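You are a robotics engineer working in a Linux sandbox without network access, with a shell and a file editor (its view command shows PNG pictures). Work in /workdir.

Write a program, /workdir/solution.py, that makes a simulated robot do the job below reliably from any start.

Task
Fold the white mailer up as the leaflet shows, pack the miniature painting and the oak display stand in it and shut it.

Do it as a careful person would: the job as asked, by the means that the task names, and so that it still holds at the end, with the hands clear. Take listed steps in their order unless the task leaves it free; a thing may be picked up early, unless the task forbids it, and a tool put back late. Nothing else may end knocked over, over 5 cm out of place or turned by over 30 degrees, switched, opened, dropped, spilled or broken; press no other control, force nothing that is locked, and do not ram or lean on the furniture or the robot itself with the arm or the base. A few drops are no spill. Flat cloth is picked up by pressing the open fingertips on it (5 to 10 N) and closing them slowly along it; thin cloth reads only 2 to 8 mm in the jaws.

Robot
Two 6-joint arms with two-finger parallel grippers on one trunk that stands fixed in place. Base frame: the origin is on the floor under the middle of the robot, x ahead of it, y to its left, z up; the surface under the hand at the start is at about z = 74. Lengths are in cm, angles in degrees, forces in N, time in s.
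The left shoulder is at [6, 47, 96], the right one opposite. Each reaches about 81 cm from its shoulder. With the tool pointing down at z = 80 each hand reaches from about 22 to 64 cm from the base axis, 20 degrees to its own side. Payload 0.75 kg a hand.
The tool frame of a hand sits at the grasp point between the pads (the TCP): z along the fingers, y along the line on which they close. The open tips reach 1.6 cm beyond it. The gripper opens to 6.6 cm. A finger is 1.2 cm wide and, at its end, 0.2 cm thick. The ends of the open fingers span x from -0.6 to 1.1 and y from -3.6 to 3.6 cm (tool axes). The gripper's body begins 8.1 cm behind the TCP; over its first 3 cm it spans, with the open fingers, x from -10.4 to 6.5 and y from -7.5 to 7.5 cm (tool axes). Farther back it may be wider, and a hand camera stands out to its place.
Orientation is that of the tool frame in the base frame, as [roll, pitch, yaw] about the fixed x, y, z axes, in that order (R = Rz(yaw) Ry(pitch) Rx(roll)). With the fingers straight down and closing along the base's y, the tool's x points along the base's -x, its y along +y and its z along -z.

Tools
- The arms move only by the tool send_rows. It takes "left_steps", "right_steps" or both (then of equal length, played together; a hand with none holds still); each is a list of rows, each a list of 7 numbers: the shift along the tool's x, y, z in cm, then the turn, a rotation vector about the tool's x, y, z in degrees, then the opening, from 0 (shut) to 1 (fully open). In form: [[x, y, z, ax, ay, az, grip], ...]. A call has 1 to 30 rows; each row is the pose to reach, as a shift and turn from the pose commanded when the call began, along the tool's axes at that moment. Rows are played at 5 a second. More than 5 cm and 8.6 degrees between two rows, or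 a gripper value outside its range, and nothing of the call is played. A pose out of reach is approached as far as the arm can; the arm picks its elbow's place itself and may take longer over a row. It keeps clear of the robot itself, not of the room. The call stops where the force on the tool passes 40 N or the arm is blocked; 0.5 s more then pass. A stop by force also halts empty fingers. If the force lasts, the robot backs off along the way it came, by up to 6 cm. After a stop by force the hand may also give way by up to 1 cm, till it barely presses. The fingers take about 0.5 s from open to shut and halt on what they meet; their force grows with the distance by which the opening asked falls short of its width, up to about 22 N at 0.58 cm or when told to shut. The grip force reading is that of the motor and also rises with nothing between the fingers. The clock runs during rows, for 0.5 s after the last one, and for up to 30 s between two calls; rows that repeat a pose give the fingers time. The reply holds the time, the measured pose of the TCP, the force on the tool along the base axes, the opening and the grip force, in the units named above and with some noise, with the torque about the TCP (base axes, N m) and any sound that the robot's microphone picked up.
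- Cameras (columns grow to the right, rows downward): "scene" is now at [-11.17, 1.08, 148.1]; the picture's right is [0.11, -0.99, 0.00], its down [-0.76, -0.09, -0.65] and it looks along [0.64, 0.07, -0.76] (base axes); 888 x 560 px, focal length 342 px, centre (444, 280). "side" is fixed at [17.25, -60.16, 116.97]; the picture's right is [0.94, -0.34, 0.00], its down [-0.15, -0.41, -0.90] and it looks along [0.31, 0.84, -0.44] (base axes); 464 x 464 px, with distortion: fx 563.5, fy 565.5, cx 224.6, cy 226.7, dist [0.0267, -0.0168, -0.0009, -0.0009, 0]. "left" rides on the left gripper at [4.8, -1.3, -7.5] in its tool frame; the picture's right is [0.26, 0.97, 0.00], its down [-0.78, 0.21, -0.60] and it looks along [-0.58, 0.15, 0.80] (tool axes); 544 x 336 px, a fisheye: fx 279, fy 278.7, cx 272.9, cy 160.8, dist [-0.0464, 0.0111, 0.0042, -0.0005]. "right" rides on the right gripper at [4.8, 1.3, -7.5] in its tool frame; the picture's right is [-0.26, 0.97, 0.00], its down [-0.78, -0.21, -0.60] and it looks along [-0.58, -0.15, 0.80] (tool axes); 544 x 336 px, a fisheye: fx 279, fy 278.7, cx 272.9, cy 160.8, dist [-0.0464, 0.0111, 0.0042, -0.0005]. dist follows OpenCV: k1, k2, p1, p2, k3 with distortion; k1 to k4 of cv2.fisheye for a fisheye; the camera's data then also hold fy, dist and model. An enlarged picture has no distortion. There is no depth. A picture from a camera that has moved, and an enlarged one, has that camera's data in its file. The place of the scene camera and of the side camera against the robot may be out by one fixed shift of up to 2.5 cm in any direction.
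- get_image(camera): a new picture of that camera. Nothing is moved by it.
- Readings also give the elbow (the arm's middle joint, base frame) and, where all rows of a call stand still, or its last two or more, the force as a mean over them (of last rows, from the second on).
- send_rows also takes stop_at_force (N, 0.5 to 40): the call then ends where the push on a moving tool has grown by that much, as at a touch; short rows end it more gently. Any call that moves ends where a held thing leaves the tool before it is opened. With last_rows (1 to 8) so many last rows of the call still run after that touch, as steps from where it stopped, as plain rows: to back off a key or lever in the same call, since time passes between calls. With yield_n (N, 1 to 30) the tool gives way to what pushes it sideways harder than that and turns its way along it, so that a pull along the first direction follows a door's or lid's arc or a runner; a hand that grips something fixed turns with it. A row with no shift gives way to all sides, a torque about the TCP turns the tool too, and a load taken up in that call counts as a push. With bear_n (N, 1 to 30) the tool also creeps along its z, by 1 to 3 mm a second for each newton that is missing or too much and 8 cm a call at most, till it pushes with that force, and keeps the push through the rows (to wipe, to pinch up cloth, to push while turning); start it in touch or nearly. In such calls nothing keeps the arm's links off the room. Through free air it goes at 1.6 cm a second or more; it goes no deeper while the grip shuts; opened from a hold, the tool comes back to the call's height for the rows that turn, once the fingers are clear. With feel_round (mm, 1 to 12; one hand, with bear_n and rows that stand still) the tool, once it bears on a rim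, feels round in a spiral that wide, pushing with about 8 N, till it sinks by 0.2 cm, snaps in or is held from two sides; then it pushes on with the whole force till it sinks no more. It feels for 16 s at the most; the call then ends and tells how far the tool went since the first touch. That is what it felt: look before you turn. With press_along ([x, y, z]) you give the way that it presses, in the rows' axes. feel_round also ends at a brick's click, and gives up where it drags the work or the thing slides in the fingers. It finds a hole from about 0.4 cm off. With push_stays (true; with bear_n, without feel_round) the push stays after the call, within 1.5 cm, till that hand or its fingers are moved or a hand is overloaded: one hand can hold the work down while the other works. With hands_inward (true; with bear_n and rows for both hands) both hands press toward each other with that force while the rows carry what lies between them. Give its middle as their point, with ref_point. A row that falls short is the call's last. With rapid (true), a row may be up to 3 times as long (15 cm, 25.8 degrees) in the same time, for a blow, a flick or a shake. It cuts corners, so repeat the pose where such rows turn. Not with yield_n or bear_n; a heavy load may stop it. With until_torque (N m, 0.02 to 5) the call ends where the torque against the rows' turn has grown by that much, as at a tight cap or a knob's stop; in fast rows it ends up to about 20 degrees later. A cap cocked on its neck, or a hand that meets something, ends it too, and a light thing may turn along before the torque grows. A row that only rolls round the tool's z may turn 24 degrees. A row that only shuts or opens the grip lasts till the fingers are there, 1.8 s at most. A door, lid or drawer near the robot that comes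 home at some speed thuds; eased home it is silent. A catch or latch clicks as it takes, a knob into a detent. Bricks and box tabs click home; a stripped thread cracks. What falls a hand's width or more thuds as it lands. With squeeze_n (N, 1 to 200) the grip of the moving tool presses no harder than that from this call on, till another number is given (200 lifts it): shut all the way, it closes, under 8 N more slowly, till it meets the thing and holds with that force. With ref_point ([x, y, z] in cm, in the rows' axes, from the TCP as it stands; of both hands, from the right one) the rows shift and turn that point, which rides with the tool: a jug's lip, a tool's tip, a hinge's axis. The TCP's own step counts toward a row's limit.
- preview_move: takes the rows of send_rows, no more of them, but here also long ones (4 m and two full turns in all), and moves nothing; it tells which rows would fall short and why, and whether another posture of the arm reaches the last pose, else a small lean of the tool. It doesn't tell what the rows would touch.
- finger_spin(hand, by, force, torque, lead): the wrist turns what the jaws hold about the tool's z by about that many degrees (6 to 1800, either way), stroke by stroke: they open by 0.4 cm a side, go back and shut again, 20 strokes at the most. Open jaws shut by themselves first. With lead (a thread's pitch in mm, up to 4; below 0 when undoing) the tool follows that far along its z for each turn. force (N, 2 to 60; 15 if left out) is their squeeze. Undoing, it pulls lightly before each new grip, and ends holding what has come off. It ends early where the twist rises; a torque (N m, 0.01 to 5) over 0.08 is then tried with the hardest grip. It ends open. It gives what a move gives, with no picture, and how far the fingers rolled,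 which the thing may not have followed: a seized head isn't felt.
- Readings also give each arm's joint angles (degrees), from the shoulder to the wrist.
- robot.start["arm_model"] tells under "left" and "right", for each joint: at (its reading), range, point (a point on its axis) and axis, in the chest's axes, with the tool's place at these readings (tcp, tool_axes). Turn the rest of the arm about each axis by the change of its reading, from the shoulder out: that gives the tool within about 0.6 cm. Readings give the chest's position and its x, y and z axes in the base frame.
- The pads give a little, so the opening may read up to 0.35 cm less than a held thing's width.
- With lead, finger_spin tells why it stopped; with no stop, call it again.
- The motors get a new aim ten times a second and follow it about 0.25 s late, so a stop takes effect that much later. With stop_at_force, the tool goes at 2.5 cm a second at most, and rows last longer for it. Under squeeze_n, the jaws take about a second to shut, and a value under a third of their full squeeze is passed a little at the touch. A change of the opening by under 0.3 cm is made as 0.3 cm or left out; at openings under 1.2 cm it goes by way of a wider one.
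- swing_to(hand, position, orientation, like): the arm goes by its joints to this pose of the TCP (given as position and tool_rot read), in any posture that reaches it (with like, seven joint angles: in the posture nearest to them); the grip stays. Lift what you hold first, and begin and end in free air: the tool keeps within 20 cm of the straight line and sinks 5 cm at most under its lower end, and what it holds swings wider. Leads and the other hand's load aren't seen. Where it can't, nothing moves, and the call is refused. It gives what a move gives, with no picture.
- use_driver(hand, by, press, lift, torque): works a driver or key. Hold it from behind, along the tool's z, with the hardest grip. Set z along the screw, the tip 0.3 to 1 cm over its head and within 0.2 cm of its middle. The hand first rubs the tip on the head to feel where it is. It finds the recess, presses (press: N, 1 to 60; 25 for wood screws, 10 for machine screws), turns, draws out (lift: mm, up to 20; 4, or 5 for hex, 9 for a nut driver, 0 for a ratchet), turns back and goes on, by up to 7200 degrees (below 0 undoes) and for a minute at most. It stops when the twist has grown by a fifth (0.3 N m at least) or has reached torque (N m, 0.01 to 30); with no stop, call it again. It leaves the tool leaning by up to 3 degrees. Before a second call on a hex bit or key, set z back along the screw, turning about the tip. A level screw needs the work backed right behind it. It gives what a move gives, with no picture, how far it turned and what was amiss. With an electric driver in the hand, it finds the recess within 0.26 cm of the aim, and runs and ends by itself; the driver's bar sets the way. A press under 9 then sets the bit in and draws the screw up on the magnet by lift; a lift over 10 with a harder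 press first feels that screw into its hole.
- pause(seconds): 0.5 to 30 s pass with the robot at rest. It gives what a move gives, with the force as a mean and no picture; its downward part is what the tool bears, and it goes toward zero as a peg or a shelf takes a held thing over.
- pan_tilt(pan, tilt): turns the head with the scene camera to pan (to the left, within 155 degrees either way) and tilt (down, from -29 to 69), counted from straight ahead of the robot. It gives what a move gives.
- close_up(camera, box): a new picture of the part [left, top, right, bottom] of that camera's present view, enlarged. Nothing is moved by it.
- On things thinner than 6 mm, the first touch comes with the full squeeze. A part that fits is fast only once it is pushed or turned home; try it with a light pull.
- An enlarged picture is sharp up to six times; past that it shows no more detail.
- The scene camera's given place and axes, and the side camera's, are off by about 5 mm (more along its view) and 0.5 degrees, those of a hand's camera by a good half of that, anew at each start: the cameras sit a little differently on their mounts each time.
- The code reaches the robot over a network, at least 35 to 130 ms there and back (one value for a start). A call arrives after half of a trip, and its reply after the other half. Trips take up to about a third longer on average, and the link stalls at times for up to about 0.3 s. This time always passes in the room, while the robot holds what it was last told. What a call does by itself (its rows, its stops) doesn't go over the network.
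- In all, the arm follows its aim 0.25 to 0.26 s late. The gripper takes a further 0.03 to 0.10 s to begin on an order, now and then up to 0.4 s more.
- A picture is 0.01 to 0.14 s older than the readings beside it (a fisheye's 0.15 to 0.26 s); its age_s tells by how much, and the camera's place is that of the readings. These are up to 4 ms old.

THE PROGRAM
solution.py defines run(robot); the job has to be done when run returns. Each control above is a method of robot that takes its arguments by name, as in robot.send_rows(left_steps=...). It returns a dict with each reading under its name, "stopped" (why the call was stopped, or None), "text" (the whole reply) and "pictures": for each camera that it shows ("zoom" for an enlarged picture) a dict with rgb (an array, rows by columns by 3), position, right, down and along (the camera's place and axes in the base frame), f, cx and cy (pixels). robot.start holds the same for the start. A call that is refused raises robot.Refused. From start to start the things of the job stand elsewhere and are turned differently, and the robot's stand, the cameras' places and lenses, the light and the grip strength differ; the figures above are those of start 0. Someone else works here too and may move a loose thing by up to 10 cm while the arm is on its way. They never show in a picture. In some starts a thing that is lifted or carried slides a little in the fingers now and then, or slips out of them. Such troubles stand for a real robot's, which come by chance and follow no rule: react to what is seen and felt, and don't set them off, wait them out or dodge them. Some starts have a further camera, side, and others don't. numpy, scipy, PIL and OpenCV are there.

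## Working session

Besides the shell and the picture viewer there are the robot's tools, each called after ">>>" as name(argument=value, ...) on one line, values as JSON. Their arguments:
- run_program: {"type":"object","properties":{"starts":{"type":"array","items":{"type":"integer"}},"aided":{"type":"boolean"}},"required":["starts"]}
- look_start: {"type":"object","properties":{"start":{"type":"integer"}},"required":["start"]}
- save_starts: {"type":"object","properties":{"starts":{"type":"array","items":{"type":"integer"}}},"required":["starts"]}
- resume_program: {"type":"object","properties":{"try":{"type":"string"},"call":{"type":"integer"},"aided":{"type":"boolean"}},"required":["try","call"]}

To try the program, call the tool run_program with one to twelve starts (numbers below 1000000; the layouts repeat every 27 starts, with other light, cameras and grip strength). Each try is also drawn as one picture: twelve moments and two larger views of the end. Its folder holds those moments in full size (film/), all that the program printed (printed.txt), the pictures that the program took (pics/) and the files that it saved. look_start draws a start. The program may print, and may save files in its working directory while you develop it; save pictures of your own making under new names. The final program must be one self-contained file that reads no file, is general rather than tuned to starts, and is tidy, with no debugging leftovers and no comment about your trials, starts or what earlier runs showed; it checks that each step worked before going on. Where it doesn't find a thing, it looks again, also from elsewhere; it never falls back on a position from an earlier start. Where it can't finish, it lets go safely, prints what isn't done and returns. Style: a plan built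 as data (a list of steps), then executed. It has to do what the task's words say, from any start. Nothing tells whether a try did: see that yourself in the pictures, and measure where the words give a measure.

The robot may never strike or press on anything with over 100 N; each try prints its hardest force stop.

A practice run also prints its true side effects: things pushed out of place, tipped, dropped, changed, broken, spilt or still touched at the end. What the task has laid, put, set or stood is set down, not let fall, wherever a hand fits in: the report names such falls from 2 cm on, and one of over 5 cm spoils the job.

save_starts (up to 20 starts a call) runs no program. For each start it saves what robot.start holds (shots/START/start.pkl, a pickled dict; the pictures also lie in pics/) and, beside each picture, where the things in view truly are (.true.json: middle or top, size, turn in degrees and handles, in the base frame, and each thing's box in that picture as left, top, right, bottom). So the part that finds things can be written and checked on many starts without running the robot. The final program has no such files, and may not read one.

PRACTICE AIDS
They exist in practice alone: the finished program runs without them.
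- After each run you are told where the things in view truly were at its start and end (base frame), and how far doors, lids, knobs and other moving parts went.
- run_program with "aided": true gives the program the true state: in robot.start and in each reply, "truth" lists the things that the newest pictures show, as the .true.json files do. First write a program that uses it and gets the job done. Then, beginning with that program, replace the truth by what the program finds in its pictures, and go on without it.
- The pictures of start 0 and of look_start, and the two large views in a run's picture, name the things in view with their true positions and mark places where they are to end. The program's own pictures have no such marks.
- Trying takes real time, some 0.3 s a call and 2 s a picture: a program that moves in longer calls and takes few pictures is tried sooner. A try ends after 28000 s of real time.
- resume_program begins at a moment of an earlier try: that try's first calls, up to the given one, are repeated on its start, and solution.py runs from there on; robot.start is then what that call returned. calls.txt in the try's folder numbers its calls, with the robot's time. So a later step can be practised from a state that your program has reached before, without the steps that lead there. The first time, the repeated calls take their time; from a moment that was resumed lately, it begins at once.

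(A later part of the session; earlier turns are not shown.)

```bash
cd /workdir && cat dev/mk.sh && wc -l dev/*.py && diff dev071/fold.py dev/fold.py; diff dev071/vis.py dev/vis.py; for f in core eyes hands plan; do diff dev071/$f.py dev/$f.py; done
```

```text
#!/bin/sh
# mk.sh final | mk.sh dev ['extra python'] [RUN_START]: builds solution.py; with RUN_START (e.g. 061_start4) embeds its checkpoints
cd /workdir; cat dev/core.py dev/vis.py dev/eyes.py dev/hands.py dev/fold.py dev/plan.py > solution.py
[ "$1" = dev ] && { cat dev/dbg.py >> solution.py; echo "$2" >> solution.py; }
[ -n "$3" ] && python3 - $3 <<'P'
import sys,pickle,base64,zlib
d='/workdir/runs/'+sys.argv[1]; raw=open(d+'/ckpt.pkl','rb').read(); ck=pickle.loads(raw)
open('/workdir/solution.py','a').write(f"\nimport base64, zlib\nSAVED = pickle.loads(zlib.decompress(base64.b64decode({base64.b64encode(zlib.compress(raw))!r})))\n")
calls=[l.split() for l in open(d+'/calls.txt') if l[0].isdigit()]
print(sys.argv[1], '; '.join(f"{v[0]}@{min((c for c in calls if 'pause' in ' '.join(c)),key=lambda c:abs(float(c[1])-t))[0]}" for t,v in list(ck.items())))
P
python3 -m py_compile solution.py
   378 dev/core.py
   251 dev/core_ctx10.py
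   134 dev/core_old.py
   120 dev/dbg.py
    71 dev/dbg_ctx10.py
    19 dev/e1.py
    12 dev/e10.py
    11 dev/e11.py
    10 dev/e12.py
    18 dev/e13.py
    34 dev/e2.py
    38 dev/e3.py
    36 dev/e4.py
    51 dev/e5.py
    21 dev/e6.py
    38 dev/e7.py
    37 dev/e8.py
    19 dev/e9.py
   151 dev/eyes.py
   433 dev/fold.py
   201 dev/hands.py
   495 dev/job.py
   495 dev/job_ctx10.py
   373 dev/job_ctx7.py
   376 dev/job_ctx8.py
   115 dev/lib0.py
    83 dev/mock.py
    90 dev/mock_ctx10.py
    68 dev/opt.py
   237 dev/plan.py
    14 dev/q.py
    25 dev/run.py
    16 dev/sheet.py
     4 dev/sub.py
    30 dev/tools.py
   382 dev/vis.py
   200 dev/vis_ctx10.py
  5086 total
5a6
> MORE, HOLD = 6, 20
9a11,12
>     misses = 0                                                # how often the tuck flap has been steered before
> 
351c354
<         self.press_side(OTHER[hand], -1)
---
>         self.press_side(OTHER[hand], -1, 12)
399,403c402,408
<     def shut(self):
<         """The tuck flap is steered in behind the front wall; then its finger rolls away, and the other presses the lid home."""
<         self.press_side('right', 1)
<         path = [self.cup(*shape) for shape in ((12, 80), (21, 90), (30, 100), (38, 108), (45, 116), (52, 118), (58, 120), (63, 119), (67, 117), (70, 115))]
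<         self.travel({'left': self.beside(path[0], [-3, 5, 5])})
---
>     def steer_tuck(self):
>         """Swings the lid down with the tuck flap bent in behind the front wall; further in, each time that it has missed."""
>         start, more, self.misses = self.angle('lid')+2, MORE+8*self.misses, self.misses+1
>         path = [self.cup(max(lid, start), tuck+f*more) for lid, tuck, f in (
>             (12, 80, 0), (21, 90, 0), (30, 100, 0), (38, 108, 0.3), (45, 116, 0.6), (52, 118, 1), (58, 120, 1), (63, 119, 1), (67, 117, 0.5), (70, 115, 0))]
>         inward = unit(path[0].R[:, 2]@self.axes*[0, 1, 1])
>         self.travel({'left': self.beside(path[0], -7*inward-3*X)})
406,408c411,426
<         for lid, f, gap, force in ((72, 0.45, 4.1, 2), (74, 0.85, 5., 2), (77, 1, OPEN, 2), (85, 1, OPEN, 2), (91, 1, OPEN, 3), (91, 1, OPEN, 10)):
<             R = blend(self.axes.T@path[-1].R, pose(-1, 50, -8, 180), f)
<             self.move({'left': self.against('lid', lid, (-1.5, 19.5), R, gap, path[-1].side, force=force)}, step=0.7)
---
> 
>     def shut(self):
>         """Once the tuck flap is in, its finger rolls away, and the other presses the lid home."""
>         cupped = self.cup(70, 115)
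> 
>         def press(lid, rolled=1, gap=OPEN, **more):
>             R = blend(self.axes.T@cupped.R, pose(-1, 50, -8, 180), rolled)
>             return self.against('lid', lid, (-1.5, 19.5), R, gap, cupped.side, **more)
>         self.press_side('right', 1, HOLD)
>         if self.angle('lid') < 62:
>             self.steer_tuck()
>             self.move({'left': [press(72, 0.45, 4.1, force=2), press(74, 0.85, 5., force=2), press(77, force=2)]}, step=0.7)
>         else:
>             self.travel({'left': press(self.angle('lid'), off=5)})
>         for lid, force in ((85, 2), (91, 3), (91, 10)):
>             self.move({'left': press(lid, force=force)}, step=0.7)
264a265,273
> def lowered_lid(view, state):
>     """The angle of a lid that has been swung down. A shut one shows as an even face; on any other, the tuck flap's crease runs across it."""
>     angles, crease = np.arange(46, 85.), CREASES['tuck'][2:-2]
>     lines = np.array([crease@R.T[:2]+p+THICK/2*UP for R, p in (placed({**state, 'lid': a})['lid'] for a in angles)])
>     light = np.percentile(sample(view.whiteness, view.pixels(lines)), 75, axis=1)
>     steps = np.abs(np.log(light[2:]/light[:-2]))
>     return angles[1+np.argmax(steps > 0.08)] if steps.max() > 0.08 else 90.
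> 
> 
130,133c130,135
<         if self.look('scene', {**loose, **bends, **dict.fromkeys(creases, 5)}, picture, 0.4):
<             return True
<         self.state = before
<         return False
---
>         if not self.look('scene', {**loose, **bends, **dict.fromkeys(creases, 5)}, picture, 0.4):
>             self.state = before
>             return False
>         if self.angle('lid') > 40:
>             self.state['lid'] = lowered_lid(self.view('scene', picture)[0], self.state)
>         return True
138c138
<     def press_side(self, hand, y):
---
>     def press_side(self, hand, y, push):
147c147
<         self.move({hand: [at(9.05, 6.3), at(9.05, 6.3, 12)]}, step=0.5)
---
>         self.move({hand: [at(9.05, 6.3), at(9.05, 6.3, push)]}, step=0.5)
```

```bash
cd /workdir && cat dev/fold.py
```

```text
# ---------------------------------------------------------------- folding
PULL = 0.41                                                   # degrees that a bracing hand tilts by, for each degree of the back wall
TRADE = 0.6                                                   # degrees that the front wall then gives way by
MORE, HOLD = 6, 20
BRACED = np.array([87, 87.7])                                 # the angles of the front and back walls between which a side fits best


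class Folder(Hands):
    misses = 0                                                # how often the tuck flap has been steered before

    def begin(self):
        """Finds the mailer, and learns each arm's errors by looking at it from several sides."""
        self.stow()
        self.call('pan_tilt', pan=8, tilt=52)
        self.scene = self.call('get_image', camera='scene')['pictures']['scene']
        for hand in HANDS:
            self.find_mount(hand)
        self.survey()
        for hand in HANDS:
            s, looks = SIDE[hand], 0
            self.swing(hand, self.away(hand))
            for ahead, forward, outward, spin in ((0, 0, 15, 0), (4, -35, 15, 50), (0, 30, 30, -50), (6, -15, 45, 0)):
                R = frame([-np.tan(np.radians(forward)), s*np.tan(np.radians(outward)), -1], rot('z', spin)@[-0.5, -s, 0])
                self.travel({hand: Aim(np.array([34+ahead, 9-s*11, TABLE+10]), R)})
                looks += self.look(hand)
            self.aside(hand)
            if looks < 2:
                raise Failed(f'the {hand} hand does not see the mailer')

    def straddle(self, hand, name, crease, out, length, x, goal):
        """Lifts a flap off the table: one finger stands just inside its crease, the other grips its edge, and the hand rolls.

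        It does so again till the flap has been at the goal."""
        arm, R, wide = self.arms[hand], frame(-UP, x), min(OPEN, length+0.8)
        side, axis = -int(np.sign(R[:, 1]@out)), np.cross(out, UP)

        def at(roll, z=THICK, gap=wide, **more):
            return self.aim(np.array([*crease, z])-0.35*out, turn(roll*axis)@R, gap, side, **more)

        def height(finger):
            return arm.now().tip(finger)[2]
        self.travel({hand: at(0, 7)})
        self.move({hand: at(0, 3)}, free=True)
        self.confirm(hand, {name: 5})
        self.land([hand], lambda _, z, push: at(3, z, push=push))
        self.move({hand: at(3, push=12)})
        drop = height(side)                                   # from the card to the table, as the two fingers feel it
        self.move({hand: at(-6, wide*sind(6), push=12)}, spin=3)
        drop = np.clip(drop-height(-side)-0.04, -0.2, 0.7)
        level = -np.degrees(drop/wide)
        for _ in range(5):
            angle = self.angle(name)
            grip, push, bite = 0.2+length*cosd(angle), 16 if angle < 15 else 8, 0.7 if angle < 15 else 1.5 if angle < 30 else 0.8
            self.move({hand: at(level, push=push)}, spin=3)
            if angle < 15:
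                level += np.degrees((height(side)-height(-side)-drop)/wide)
            self.move({hand: at(level, gap=grip, bite=bite, push=push)}, squeeze_n=10, hold=2)
            while angle >= 30 and grip > THICK and arm.squeeze < 6.5:
                grip = max(THICK, min(grip, arm.gap)-0.6)
                angle = np.degrees(np.arccos((grip-THICK)/length))
                self.move({hand: at(level, gap=grip, bite=bite, push=push)}, hold=1)
            roll = min(goal-angle, 52)+level
            self.move({hand: [at(roll*f, gap=max(grip-less, THICK), bite=more, push=push*ease)
                              for f, less, more, ease in ((0.3, 0.05, bite, 1), (0.6, 0.15, 1.5, 0.8), (1, 0.4, 1.5, 0.7))]}, spin=3)
            held, upright = arm.squeeze > 3, angle > 60
            self.wait(CREEP*upright)
            self.move({hand: [replace(at(0, push=3), R=arm.aim.R), at(level, push=3)]})
            self.state[name] = rest(angle+roll) if upright else 0.45*(angle+roll) if held else angle
            if not held or angle+roll > goal-11:
                break
        self.rise(hand, height=10)

    def lift_side(self, hand):
        self.straddle(hand, f'{hand} inner', (SIDE[hand]*15.92, 0), SIDE[hand]*X, 5.48, Y, 53)

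    def lift_wing(self):
        self.straddle('left', 'left wing', (-8.18, 17.6), -X, 4.92, Y, 40)

    def lift_front(self, goal):
        self.straddle('left', 'front', (6, -HINGE), -Y, WALL, -X, goal)

    def fold_front(self, angle=141):
        def grip(front, gap=THICK, out=0., push=0.):
            return self.across('front', (5.5, -HINGE-2), (sind(4), cosd(4)), -X, gap, out, push, front=front)
        above = self.aim([5.5, -HINGE-2, 8], frame(-UP, -X))
        self.travel({'left': above})
        self.confirm('left', {'front': 5})
        start = max(self.angle('front'), 69)
        self.move({'left': [above.shifted(-6*UP), grip(start, 3.)]}, free=True)
        self.pinch('left', grip(start))
        self.move({'left': [grip(front, push=5) for front in span(start, angle)]}, spin=3)
        self.wait(CREEP)
        self.move({'left': [grip(front, push=3) for front in span(angle, 84)]})
        self.state['front'] = 82
        self.move({'left': grip(84, 2.5)}, hold=1)
        self.move({'left': grip(84, 2.5, 9)})

    def raise_back(self, angle=100):
        """One finger slides in under the lifted wing, and raises the lid and with it the back wall."""
        def fork(twist, back, up):
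            return frame([1, -back, -up], rot('x', twist)@-Y)

        def under(x, z, push=0.):
            return self.aim([x, 14.8, z], fork(0, 0, 0.65), OPEN, side, push)

        def arc(start, end):
            keys = [(back, (-7.7, 14.6), fork(*tool)) for back, *tool in ((18, 5, 0, 0.65), (40, 30, 0.1, 0.6), (65, 55, 0.15, 0.5), (100, 80, 0.05, 0.45))]
            return self.arc('back', keys, start, end, gap=OPEN, side=side)
        side, start = -int(np.sign(fork(0, 0, 0.65)[2, 1])), self.angle('back')
        self.hold('right', (3, -1.6), pose(1, 0, -13, 90), 16, OPEN)
        self.travel({'left': under(-15, 5)})
        if start < 15:
            self.land(['left'], lambda _, z, push: under(-15, z, push), 0)
            self.track('left', [under(*at) for at in ((-15, 0.9), (-14, 0.7), (-12.3, 0.45), (-10.5, 0.35), (-8.9, 0.35), (-8.6, 1.5), (-7.9, 2.2))])
        else:
            self.move({'left': self.beside(arc(start-10, angle)[0], [-8, 0, 1], [0, 0, 0])})
        self.move({'left': arc(max(20, start-10), angle)}, step=1.)
        self.firm('left')
        self.wait(CREEP)
        self.state['back'] = rest(angle+4)
        self.move({'left': arc(angle, 45)+self.beside(arc(angle, 45)[-1], [-9, 0.5, 4])})
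        self.rise(*HANDS)

    def fold_back(self, angle=143):
        """The lid is taken from the side and swung over the floor; the other hand holds the floor till the lid needs its room."""
        def grip(back, gap=THICK, out=0.):
            lid = self.angle('lid') if gap > THICK else np.interp(back, [85, 112], [0, -7])
            return self.across('lid', (-6.8, 15.3), (cosd(33), -sind(33)), Y, gap, out, np.interp(back, [85, 105], [0, 3]), back=back, lid=lid)
        self.hold('right', (1, -1.2), pose(1, 3, -21, 90))
        start = self.angle('back')
        self.travel({'left': grip(start, 5.5, 9)})
        self.move({'left': grip(start, 5.5)}, free=True)
        self.pinch('left', grip(start))
        self.move({'left': [grip(back) for back in span(start, 112)]})
        self.move({'right': self.beside(self.arms['right'].aim.eased(), [0, 0, 0], [0.5, -2.5, 7.5], [22, -5, 11])}, step=3.)
        self.move({'left': [grip(back) for back in span(112, angle)]})
        self.wait(CREEP)
        self.move({'left': [grip(back) for back in span(angle, 83)]})
        self.state.update(back=82, lid=0)
        self.move({'left': grip(83, 5.5)}, hold=1)
        self.move({'left': grip(83, 5.5, 9)})

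    def flatten_wing(self, angle=-24):
        """The wing that was lifted is bent back, or it would stand in the way of the side wall."""
        def grip(wing, gap=THICK, out=0.):
            return self.across('left wing', (-10.9, 17.9), (cosd(33), -sind(33)), Y, gap, out, **{'left wing': wing})
        self.steady('right')
        start = self.angle('left wing')
        self.travel({'left': grip(start, 4., 6)})
        self.move({'left': grip(start, 4.)}, free=True)
        self.pinch('left', grip(start))
        self.move({'left': [grip(wing) for wing in span(start, angle)]})
        self.wait(3)
        self.move({'left': [grip(wing) for wing in span(angle, -3)]})
        self.state['left wing'] = -3
        self.move({'left': grip(-3, 3.)}, hold=1)
        self.move({'left': grip(-3, 3., 6)})
        self.rise('right')

    def fold_ears(self, hand, angle=140):
        s = SIDE[hand]
        self.steady(OTHER[hand])
        for end, e, tools in (('back', 1, [(50, -13, -88), (43, -22, -90), (47, -28, -100)]), ('front', -1, [(42, 0, 0), (45, -7, 0), (45, -8, 0)])):
            name, keys = f'{hand} {end} ear', [(a, (s*13., e*8.3), pose(s, *tool)) for a, tool in zip((0, 70, 140), tools)]
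            if self.angle(name) > 76:
                continue
            path = self.arc(name, keys, self.angle(name)-3, angle)
            high, *near = self.beside(path[0], [s*6, e*1.5, 8], [s*4, e*1.5, 3], [0, e*1.2, 0])
            self.travel({hand: high})
            self.move({hand: near}, free=True)
            self.move({hand: path}, step=1.)
            self.firm(hand)
            self.wait(CREEP)
            self.state[name] = rest(angle)
            path = self.arc(name, keys, angle, rest(angle)-12)
            self.move({hand: path}, step=1.5)
            self.move({hand: self.beside(path[-1], [s*2, 0, 1], [s*6, 0, 7])})
        self.rise(*HANDS)

    def brace(self, hand):
        """Holds both walls upright: the hand's camera block bears on the front wall, and the fingers pull the back ear down."""
        s, y = SIDE[hand], -5.72

        def at(y, tilt, gap, up=0., push=0.):
            R = pose(s, 0, -tilt, -90)
            return self.aim([s*(8.99+0.3*(gap > THICK)), y, 5.7+up]-R@BLOCK, R, gap, push=push, bite=1.5*(gap <= THICK))
        for _ in range(3):
            clear, tilt = -HINGE-1.3-WALL*cosd(self.angle('front')), 45.5+PULL*max(86-self.angle('back'), 0)
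            self.steady(OTHER[hand])
            self.travel({hand: [at(clear, tilt, 3.6, 6), at(clear, tilt, 3.6)]})
            self.move({hand: at(y, tilt, 3.6)}, step=0.6)
            self.pinch(hand, at(y, tilt, THICK), 9)
            self.move({hand: at(y, 45.5, THICK, push=4)}, step=0.3, spin=2)
            self.pinch(hand, self.arms[hand].aim)
            self.rise(OTHER[hand])
            self.aside(OTHER[hand])
            if self.square_walls(hand):
                return
            y += np.clip(0.1*(BRACED-[*map(self.angle, WALLS)])@[1, TRADE], -0.6, 0.6)
            self.unbrace(hand)
            self.state.update(dict.fromkeys(WALLS, 82))
        raise Failed('the front and back walls do not stand upright')

    def square_walls(self, hand):
        """Tells if a side would fit between the braced walls. Tilting the hand about its camera block evens out their leans."""
        arm = self.arms[hand]
        for _ in range(7):
            if not self.measure((*WALLS, f'{OTHER[hand]} outer')):
                raise Failed('the mailer is not where it was')
            short = BRACED-[*map(self.angle, WALLS)]
            if np.all(np.abs(short) < (2.6, 2.2)):
                self.move({hand: replace(arm.now(), gap=THICK, bite=1.5)})      # told to stay where it is, the arm does not creep on
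                return True
            more = short@[-TRADE, 1]/(1+TRADE**2)
            if abs(more) < 0.8:
                break
            block, R = arm.aim.at+arm.aim.R@BLOCK, turn(-PULL*more*self.axes[:, 0])
            self.move({hand: replace(arm.aim, at=block+R@(arm.aim.at-block), R=R@arm.aim.R)}, spin=1.5)
        return False

    def unbrace(self, hand):
        aim = self.arms[hand].aim.eased()
        self.move({hand: [aim, aim.eased(gap=3., bite=0.)]}, hold=2)
        self.move({hand: self.beside(self.arms[hand].aim, [0, -2.3, 0.5], [0, -2.6, 8])})

    def raise_side(self, hand):
        """The lower finger of the open hand goes in under the inner wall, and lifts the whole side against the ears."""
        s, R = SIDE[hand], pose(SIDE[hand], 47, -10, -90)
        side = -int(np.sign(R[2, 1]))

        def under(x, z):
            return self.aim([s*x, -1.8, z], R, OPEN, side)

        def lift(start, end):
            return [self.against(f'{hand} inner', 31, (s*17.92, -1.8), R, OPEN, side, **{f'{hand} outer': outer, f'{hand} top': 5})
                    for outer in span(start, end)]
        self.travel({hand: under(24, 6)})
        self.move({hand: under(22.6, 0.9)}, free=True)
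        self.move({hand: [under(17.6, 0.9), *lift(8, 88)]}, step=1.)
        self.wait(3)
        self.state.update({f'{hand} outer': 43, f'{hand} top': 1, f'{hand} inner': 24})
        path = lift(88, 25)
        self.move({hand: [*path, path[-1].shifted(-7*path[-1].R[:, 2])]})
        self.aside(hand)

    def side_path(self, hand, shapes, y):
        """Aims for a fingertip on the inner wall. A shape holds the three creases' angles, the hand's lean, the tip's distance from the inner
        crease, its push inward and down, and the room that the other finger leaves behind the outer wall."""
        s, aims = SIDE[hand], []
        for i in np.arange(0, len(shapes)-0.9, 1/3):
            outer, top, inner, tilt, reach, inward, down, spare = (np.interp(i, range(len(shapes)), v) for v in shapes.T)
            R, creases = pose(s, tilt, np.interp(tilt, [8, 30], [-24, -10]), -90), {f'{hand} outer': outer, f'{hand} top': top}
            aim = self.against(f'{hand} inner', inner, (s*(15.92+reach), y), R, side=int(np.sign(-s*R[0, 1])), **creases)
            axes, origin = placed({**self.state, **creases})[f'{hand} outer']
            behind = np.max(aim.side*(aim.at-origin-np.array([[s*15.22, 0, -THICK/2], [s*13, 0, -THICK/2]])@axes.T)@aim.R[:, 1])
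            aims.append(replace(aim, gap=float(np.clip(behind+spare, 3*(outer < 89 and spare > 0.5), OPEN)), push=self.axes@[-s*inward, 0, -down]))
        return aims

    def roll_side(self, hand):
        """One finger rolls the inner wall over the ears and down."""
        shapes = np.array([(0, 0, 0, 52, 1.5, 0, 0, 1), (65, 4, 28, 42, 1.5, 1, 0, 1), (90, 5, 30, 32, 1.5, 2, 1, 1),
                           (91, 15, 52, 26, 1.5, 7, 4, 1), (91, 45, 55, 20, 1.8, 6, 6, 0.8), (91, 72, 58, 14, 2.4, 3, 6, 0.5),
                           (90, 88, 58, 8, 3.5, 0, 4, 0.3), (90, 92, 62, 2, 5., 0, 2, 0.2)])
        shapes[:, :3] = np.maximum(shapes[:, :3], [self.angle(f'{hand} {part}')-less for part, less in (('outer', 4), ('top', 0), ('inner', 0))])
        if self.angle(f'{hand} top') > 15:                    # the inner wall lies too flat to be pushed inward: the other finger has to do it
            shapes[1:4, 7] = 0.1
        path = self.side_path(hand, shapes, -1.2)
        self.travel({hand: self.beside(path[0], [SIDE[hand]*5, 0, 5], [SIDE[hand]*2, 0, 0.5])})
        for part in (path[:13], path[13:16], path[16:19], path[19:]):
            self.move({hand: part}, step=1., squeeze_n=12)

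    def side_grip(self, hand, gap, z=1.5, **more):
        return self.aim([SIDE[hand]*8.97, -1.2, z], pose(SIDE[hand], 0, -23, -90), gap, **more)

    def clamp_side(self, hand):
        """Squeezes the rolled side low down; a little higher, if its tabs jam on the floor."""
        for z in (1.5, 1.7, 1.9, 2.2):
            self.grip(hand, self.side_grip(hand, 0.9, z, bite=1.), 22)
            if self.arms[hand].gap < 1.05:
                return

    def press_home(self, hand):
        """Drags the clamped inner wall down till its tabs click into the slots."""
        for again in range(3):
            if again:
                self.clamp_side(hand)
            aim = self.arms[hand].aim
            for push in (9, 13, 16, 16):
                if hand not in self.locked:
                    self.move({hand: aim.shifted(-0.4*UP, push=-push*UP)}, hold=1)
                    self.wait(3)
            self.move({hand: [aim, self.side_grip(hand, 2.5)]}, hold=1)
            if hand in self.locked:
                return

    def fold_side(self, hand):
        """Raises a side, rolls it in and clamps it, while the other hand keeps the front and back walls upright."""
        holder = OTHER[hand]
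        hold, free = (self.hold_box, self.free_box) if holder in self.locked else (self.brace, self.unbrace)
        hold(holder)
        for _ in range(3):
            if self.measure([f'{hand} outer']) and self.angle(f'{hand} outer') > 26:
                break
            self.raise_side(hand)
        else:
            raise Failed(f'the {hand} side does not stay up')
        if holder not in self.locked and not self.square_walls(holder):
            raise Failed('the front and back walls do not stay upright')
        self.roll_side(hand)
        self.clamp_side(hand)
        free(holder)

    def lock_side(self, hand):
        s, self.locking = SIDE[hand], hand
        self.locked.discard(hand)
        if self.angle(f'{hand} outer') < 80:
            self.fold_side(hand)
        else:
            self.travel({hand: self.side_grip(hand, 3.5, 10)})
            self.confirm(hand)
            self.move({hand: self.side_grip(hand, 3.5)}, free=True)
            self.clamp_side(hand)
        self.press_home(hand)
        self.state.update(zip(family(f'{hand} outer'), LOCKED), **dict.fromkeys(EARS[hand], 90))
        wide = self.beside(self.side_grip(hand, OPEN), [s*0.5, -1.3, 3])[0]
        self.move({hand: [wide, *self.beside(wide.shifted(-7*wide.R[:, 2]), [s*1.5, 0, 0])]})

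    def fold_tuck(self, angle=110):
        """The tuck flap is only bent, not held, so that its spring will keep the lid shut."""
        def grip(tuck, gap=THICK, out=0.):
            return self.across('tuck', (5.6, 25.6), (-cosd(10), -sind(10)), Y, gap, out, tuck=tuck)
        self.hold_box('left')
        start, end = self.angle('tuck'), 0.45*angle
        self.travel({'right': grip(start, 4., 6)})
        self.move({'right': grip(start, 4.)}, free=True)
        self.pinch('right', grip(start))
        self.move({'right': [grip(tuck) for tuck in (*span(start, angle), angle, angle, *span(angle, end))]})
        self.state['tuck'] = end
        self.move({'right': grip(end, 3.)}, hold=1)
        self.move({'right': grip(end, 3., 7)})
        self.free_box('left')

    def bend_wing(self, hand, angle=120):
        s, name = SIDE[hand], f'{hand} wing'

        def grip(wing, gap=THICK, out=0.):
            return self.across(name, (s*10.9, 17.9), (-s*cosd(24), -sind(24)), -Y, gap, out, **{name: wing})
        away, near = self.away(hand), grip(self.angle(name), 4.)
        high = replace(near, at=away.at+(HAND+TIP[2])*(near.R-away.R)[:, 2])
        self.aside(*HANDS)
        self.swing(hand, high, flipped=True)
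        self.press_side(OTHER[hand], -1, 12)
        start = self.angle(name)
        self.move({hand: grip(start, 4., 6)}, step=3., free=True)
        self.move({hand: grip(start, 4.)}, free=True)
        self.pinch(hand, grip(start))
        self.move({hand: [grip(wing) for wing in span(start, angle)]})
        self.wait(CREEP)
        self.state[name] = rest(angle)
        self.move({hand: [grip(wing) for wing in span(angle, rest(angle))]})
        self.move({hand: grip(rest(angle), 3.)}, hold=1)
        self.move({hand: [grip(rest(angle), 3., 6), high]}, step=3., spin=7.5)
        self.leave(OTHER[hand])
        self.aside(OTHER[hand])
        self.swing(hand, away)

    def fold_wing(self, hand, angle=160):
        """Squeezes a wing onto the lid, with one fingertip on the wing and the other behind the lid."""
        s, name, R = SIDE[hand], f'{hand} wing', pose(SIDE[hand], 62, 0, 180)

        def squeeze(wing, off=0.):
            axes, origin = placed(self.state)['lid']
            aim = self.against(name, wing, (s*12.1, 17.6), R, side=-int(np.sign(R[1, 1])), off=off)
            return replace(aim, gap=float(np.clip((aim.at-origin)@axes[:, 2]+THICK/2+np.interp(wing, [100, 135], [0.8, 0]), 0, OPEN)))
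        self.hold_box(OTHER[hand])
        start = self.angle(name)
        self.travel({hand: squeeze(start, 5)})
        self.move({hand: squeeze(start, 1)}, free=True)
        for a, b in ((start, max(start, 90)), (max(start, 90), 130), (130, angle)):
            self.move({hand: [squeeze(wing) for wing in span(a, b, 7)]}, step=1., squeeze_n=22)
        self.wait(CREEP)
        aim = self.arms[hand].aim
        behind = replace(aim, at=aim.tip(-aim.side), side=-aim.side, gap=OPEN-0.6)
        self.move({hand: [behind, *self.beside(replace(behind, gap=OPEN), [0, 0.6, 0], [0, 0.6, 0], [s*10, 0.6, 2])]})
        self.state[name] = rest(angle)
        self.free_box(OTHER[hand])

    def cup(self, lid, tuck):
        """The left hand with one finger on the lid and the other on the tuck flap."""
        panels, spots = placed({**self.state, 'lid': lid, 'tuck': tuck}), {'lid': (-1.5, 19.5), 'tuck': (-1.5, 25.3)}
        ends = {name: panels[name][1]+panels[name][0]@[*spot, 0] for name, spot in spots.items()}
        for _ in range(3):
            across = unit((ends['tuck']-ends['lid'])@self.axes*[0, 1, 1])
            R = frame(cosd(58)*np.cross(X, across)+sind(58)*X, X)
            side = int(np.sign(R[:, 1]@across))
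            on_lid = self.against('lid', lid, spots['lid'], R, side=-side, tuck=tuck)
            ends = {'lid': on_lid.at, 'tuck': self.against('tuck', tuck, spots['tuck'], R, side=side, lid=lid).at}
        return replace(on_lid, gap=np.linalg.norm(ends['tuck']-ends['lid']))

    def steer_tuck(self):
        """Swings the lid down with the tuck flap bent in behind the front wall; further in, each time that it has missed."""
        start, more, self.misses = self.angle('lid')+2, MORE+8*self.misses, self.misses+1
        path = [self.cup(max(lid, start), tuck+f*more) for lid, tuck, f in (
            (12, 80, 0), (21, 90, 0), (30, 100, 0), (38, 108, 0.3), (45, 116, 0.6), (52, 118, 1), (58, 120, 1), (63, 119, 1), (67, 117, 0.5), (70, 115, 0))]
        inward = unit(path[0].R[:, 2]@self.axes*[0, 1, 1])
        self.travel({'left': self.beside(path[0], -7*inward-3*X)})
        for part in (path[:1], path[1:3], path[3:5], path[5:7], path[7:8], path[8:]):
            self.move({'left': part}, step=1.)

    def shut(self):
        """Once the tuck flap is in, its finger rolls away, and the other presses the lid home."""
        cupped = self.cup(70, 115)

        def press(lid, rolled=1, gap=OPEN, **more):
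            R = blend(self.axes.T@cupped.R, pose(-1, 50, -8, 180), rolled)
            return self.against('lid', lid, (-1.5, 19.5), R, gap, cupped.side, **more)
        self.press_side('right', 1, HOLD)
        if self.angle('lid') < 62:
            self.steer_tuck()
            self.move({'left': [press(72, 0.45, 4.1, force=2), press(74, 0.85, 5., force=2), press(77, force=2)]}, step=0.7)
        else:
            self.travel({'left': press(self.angle('lid'), off=5)})
        for lid, force in ((85, 2), (91, 3), (91, 10)):
            self.move({'left': press(lid, force=force)}, step=0.7)
        self.wait(CREEP)
        proud = -self.arms['left'].miss(self.arms['left'].aim)[2]
        self.state.update(lid=90, tuck=90)
        self.rise('left')
        self.leave('right')
        if proud > 0.7:
            raise Failed(f'the lid stays {proud:.1f} cm open')
```

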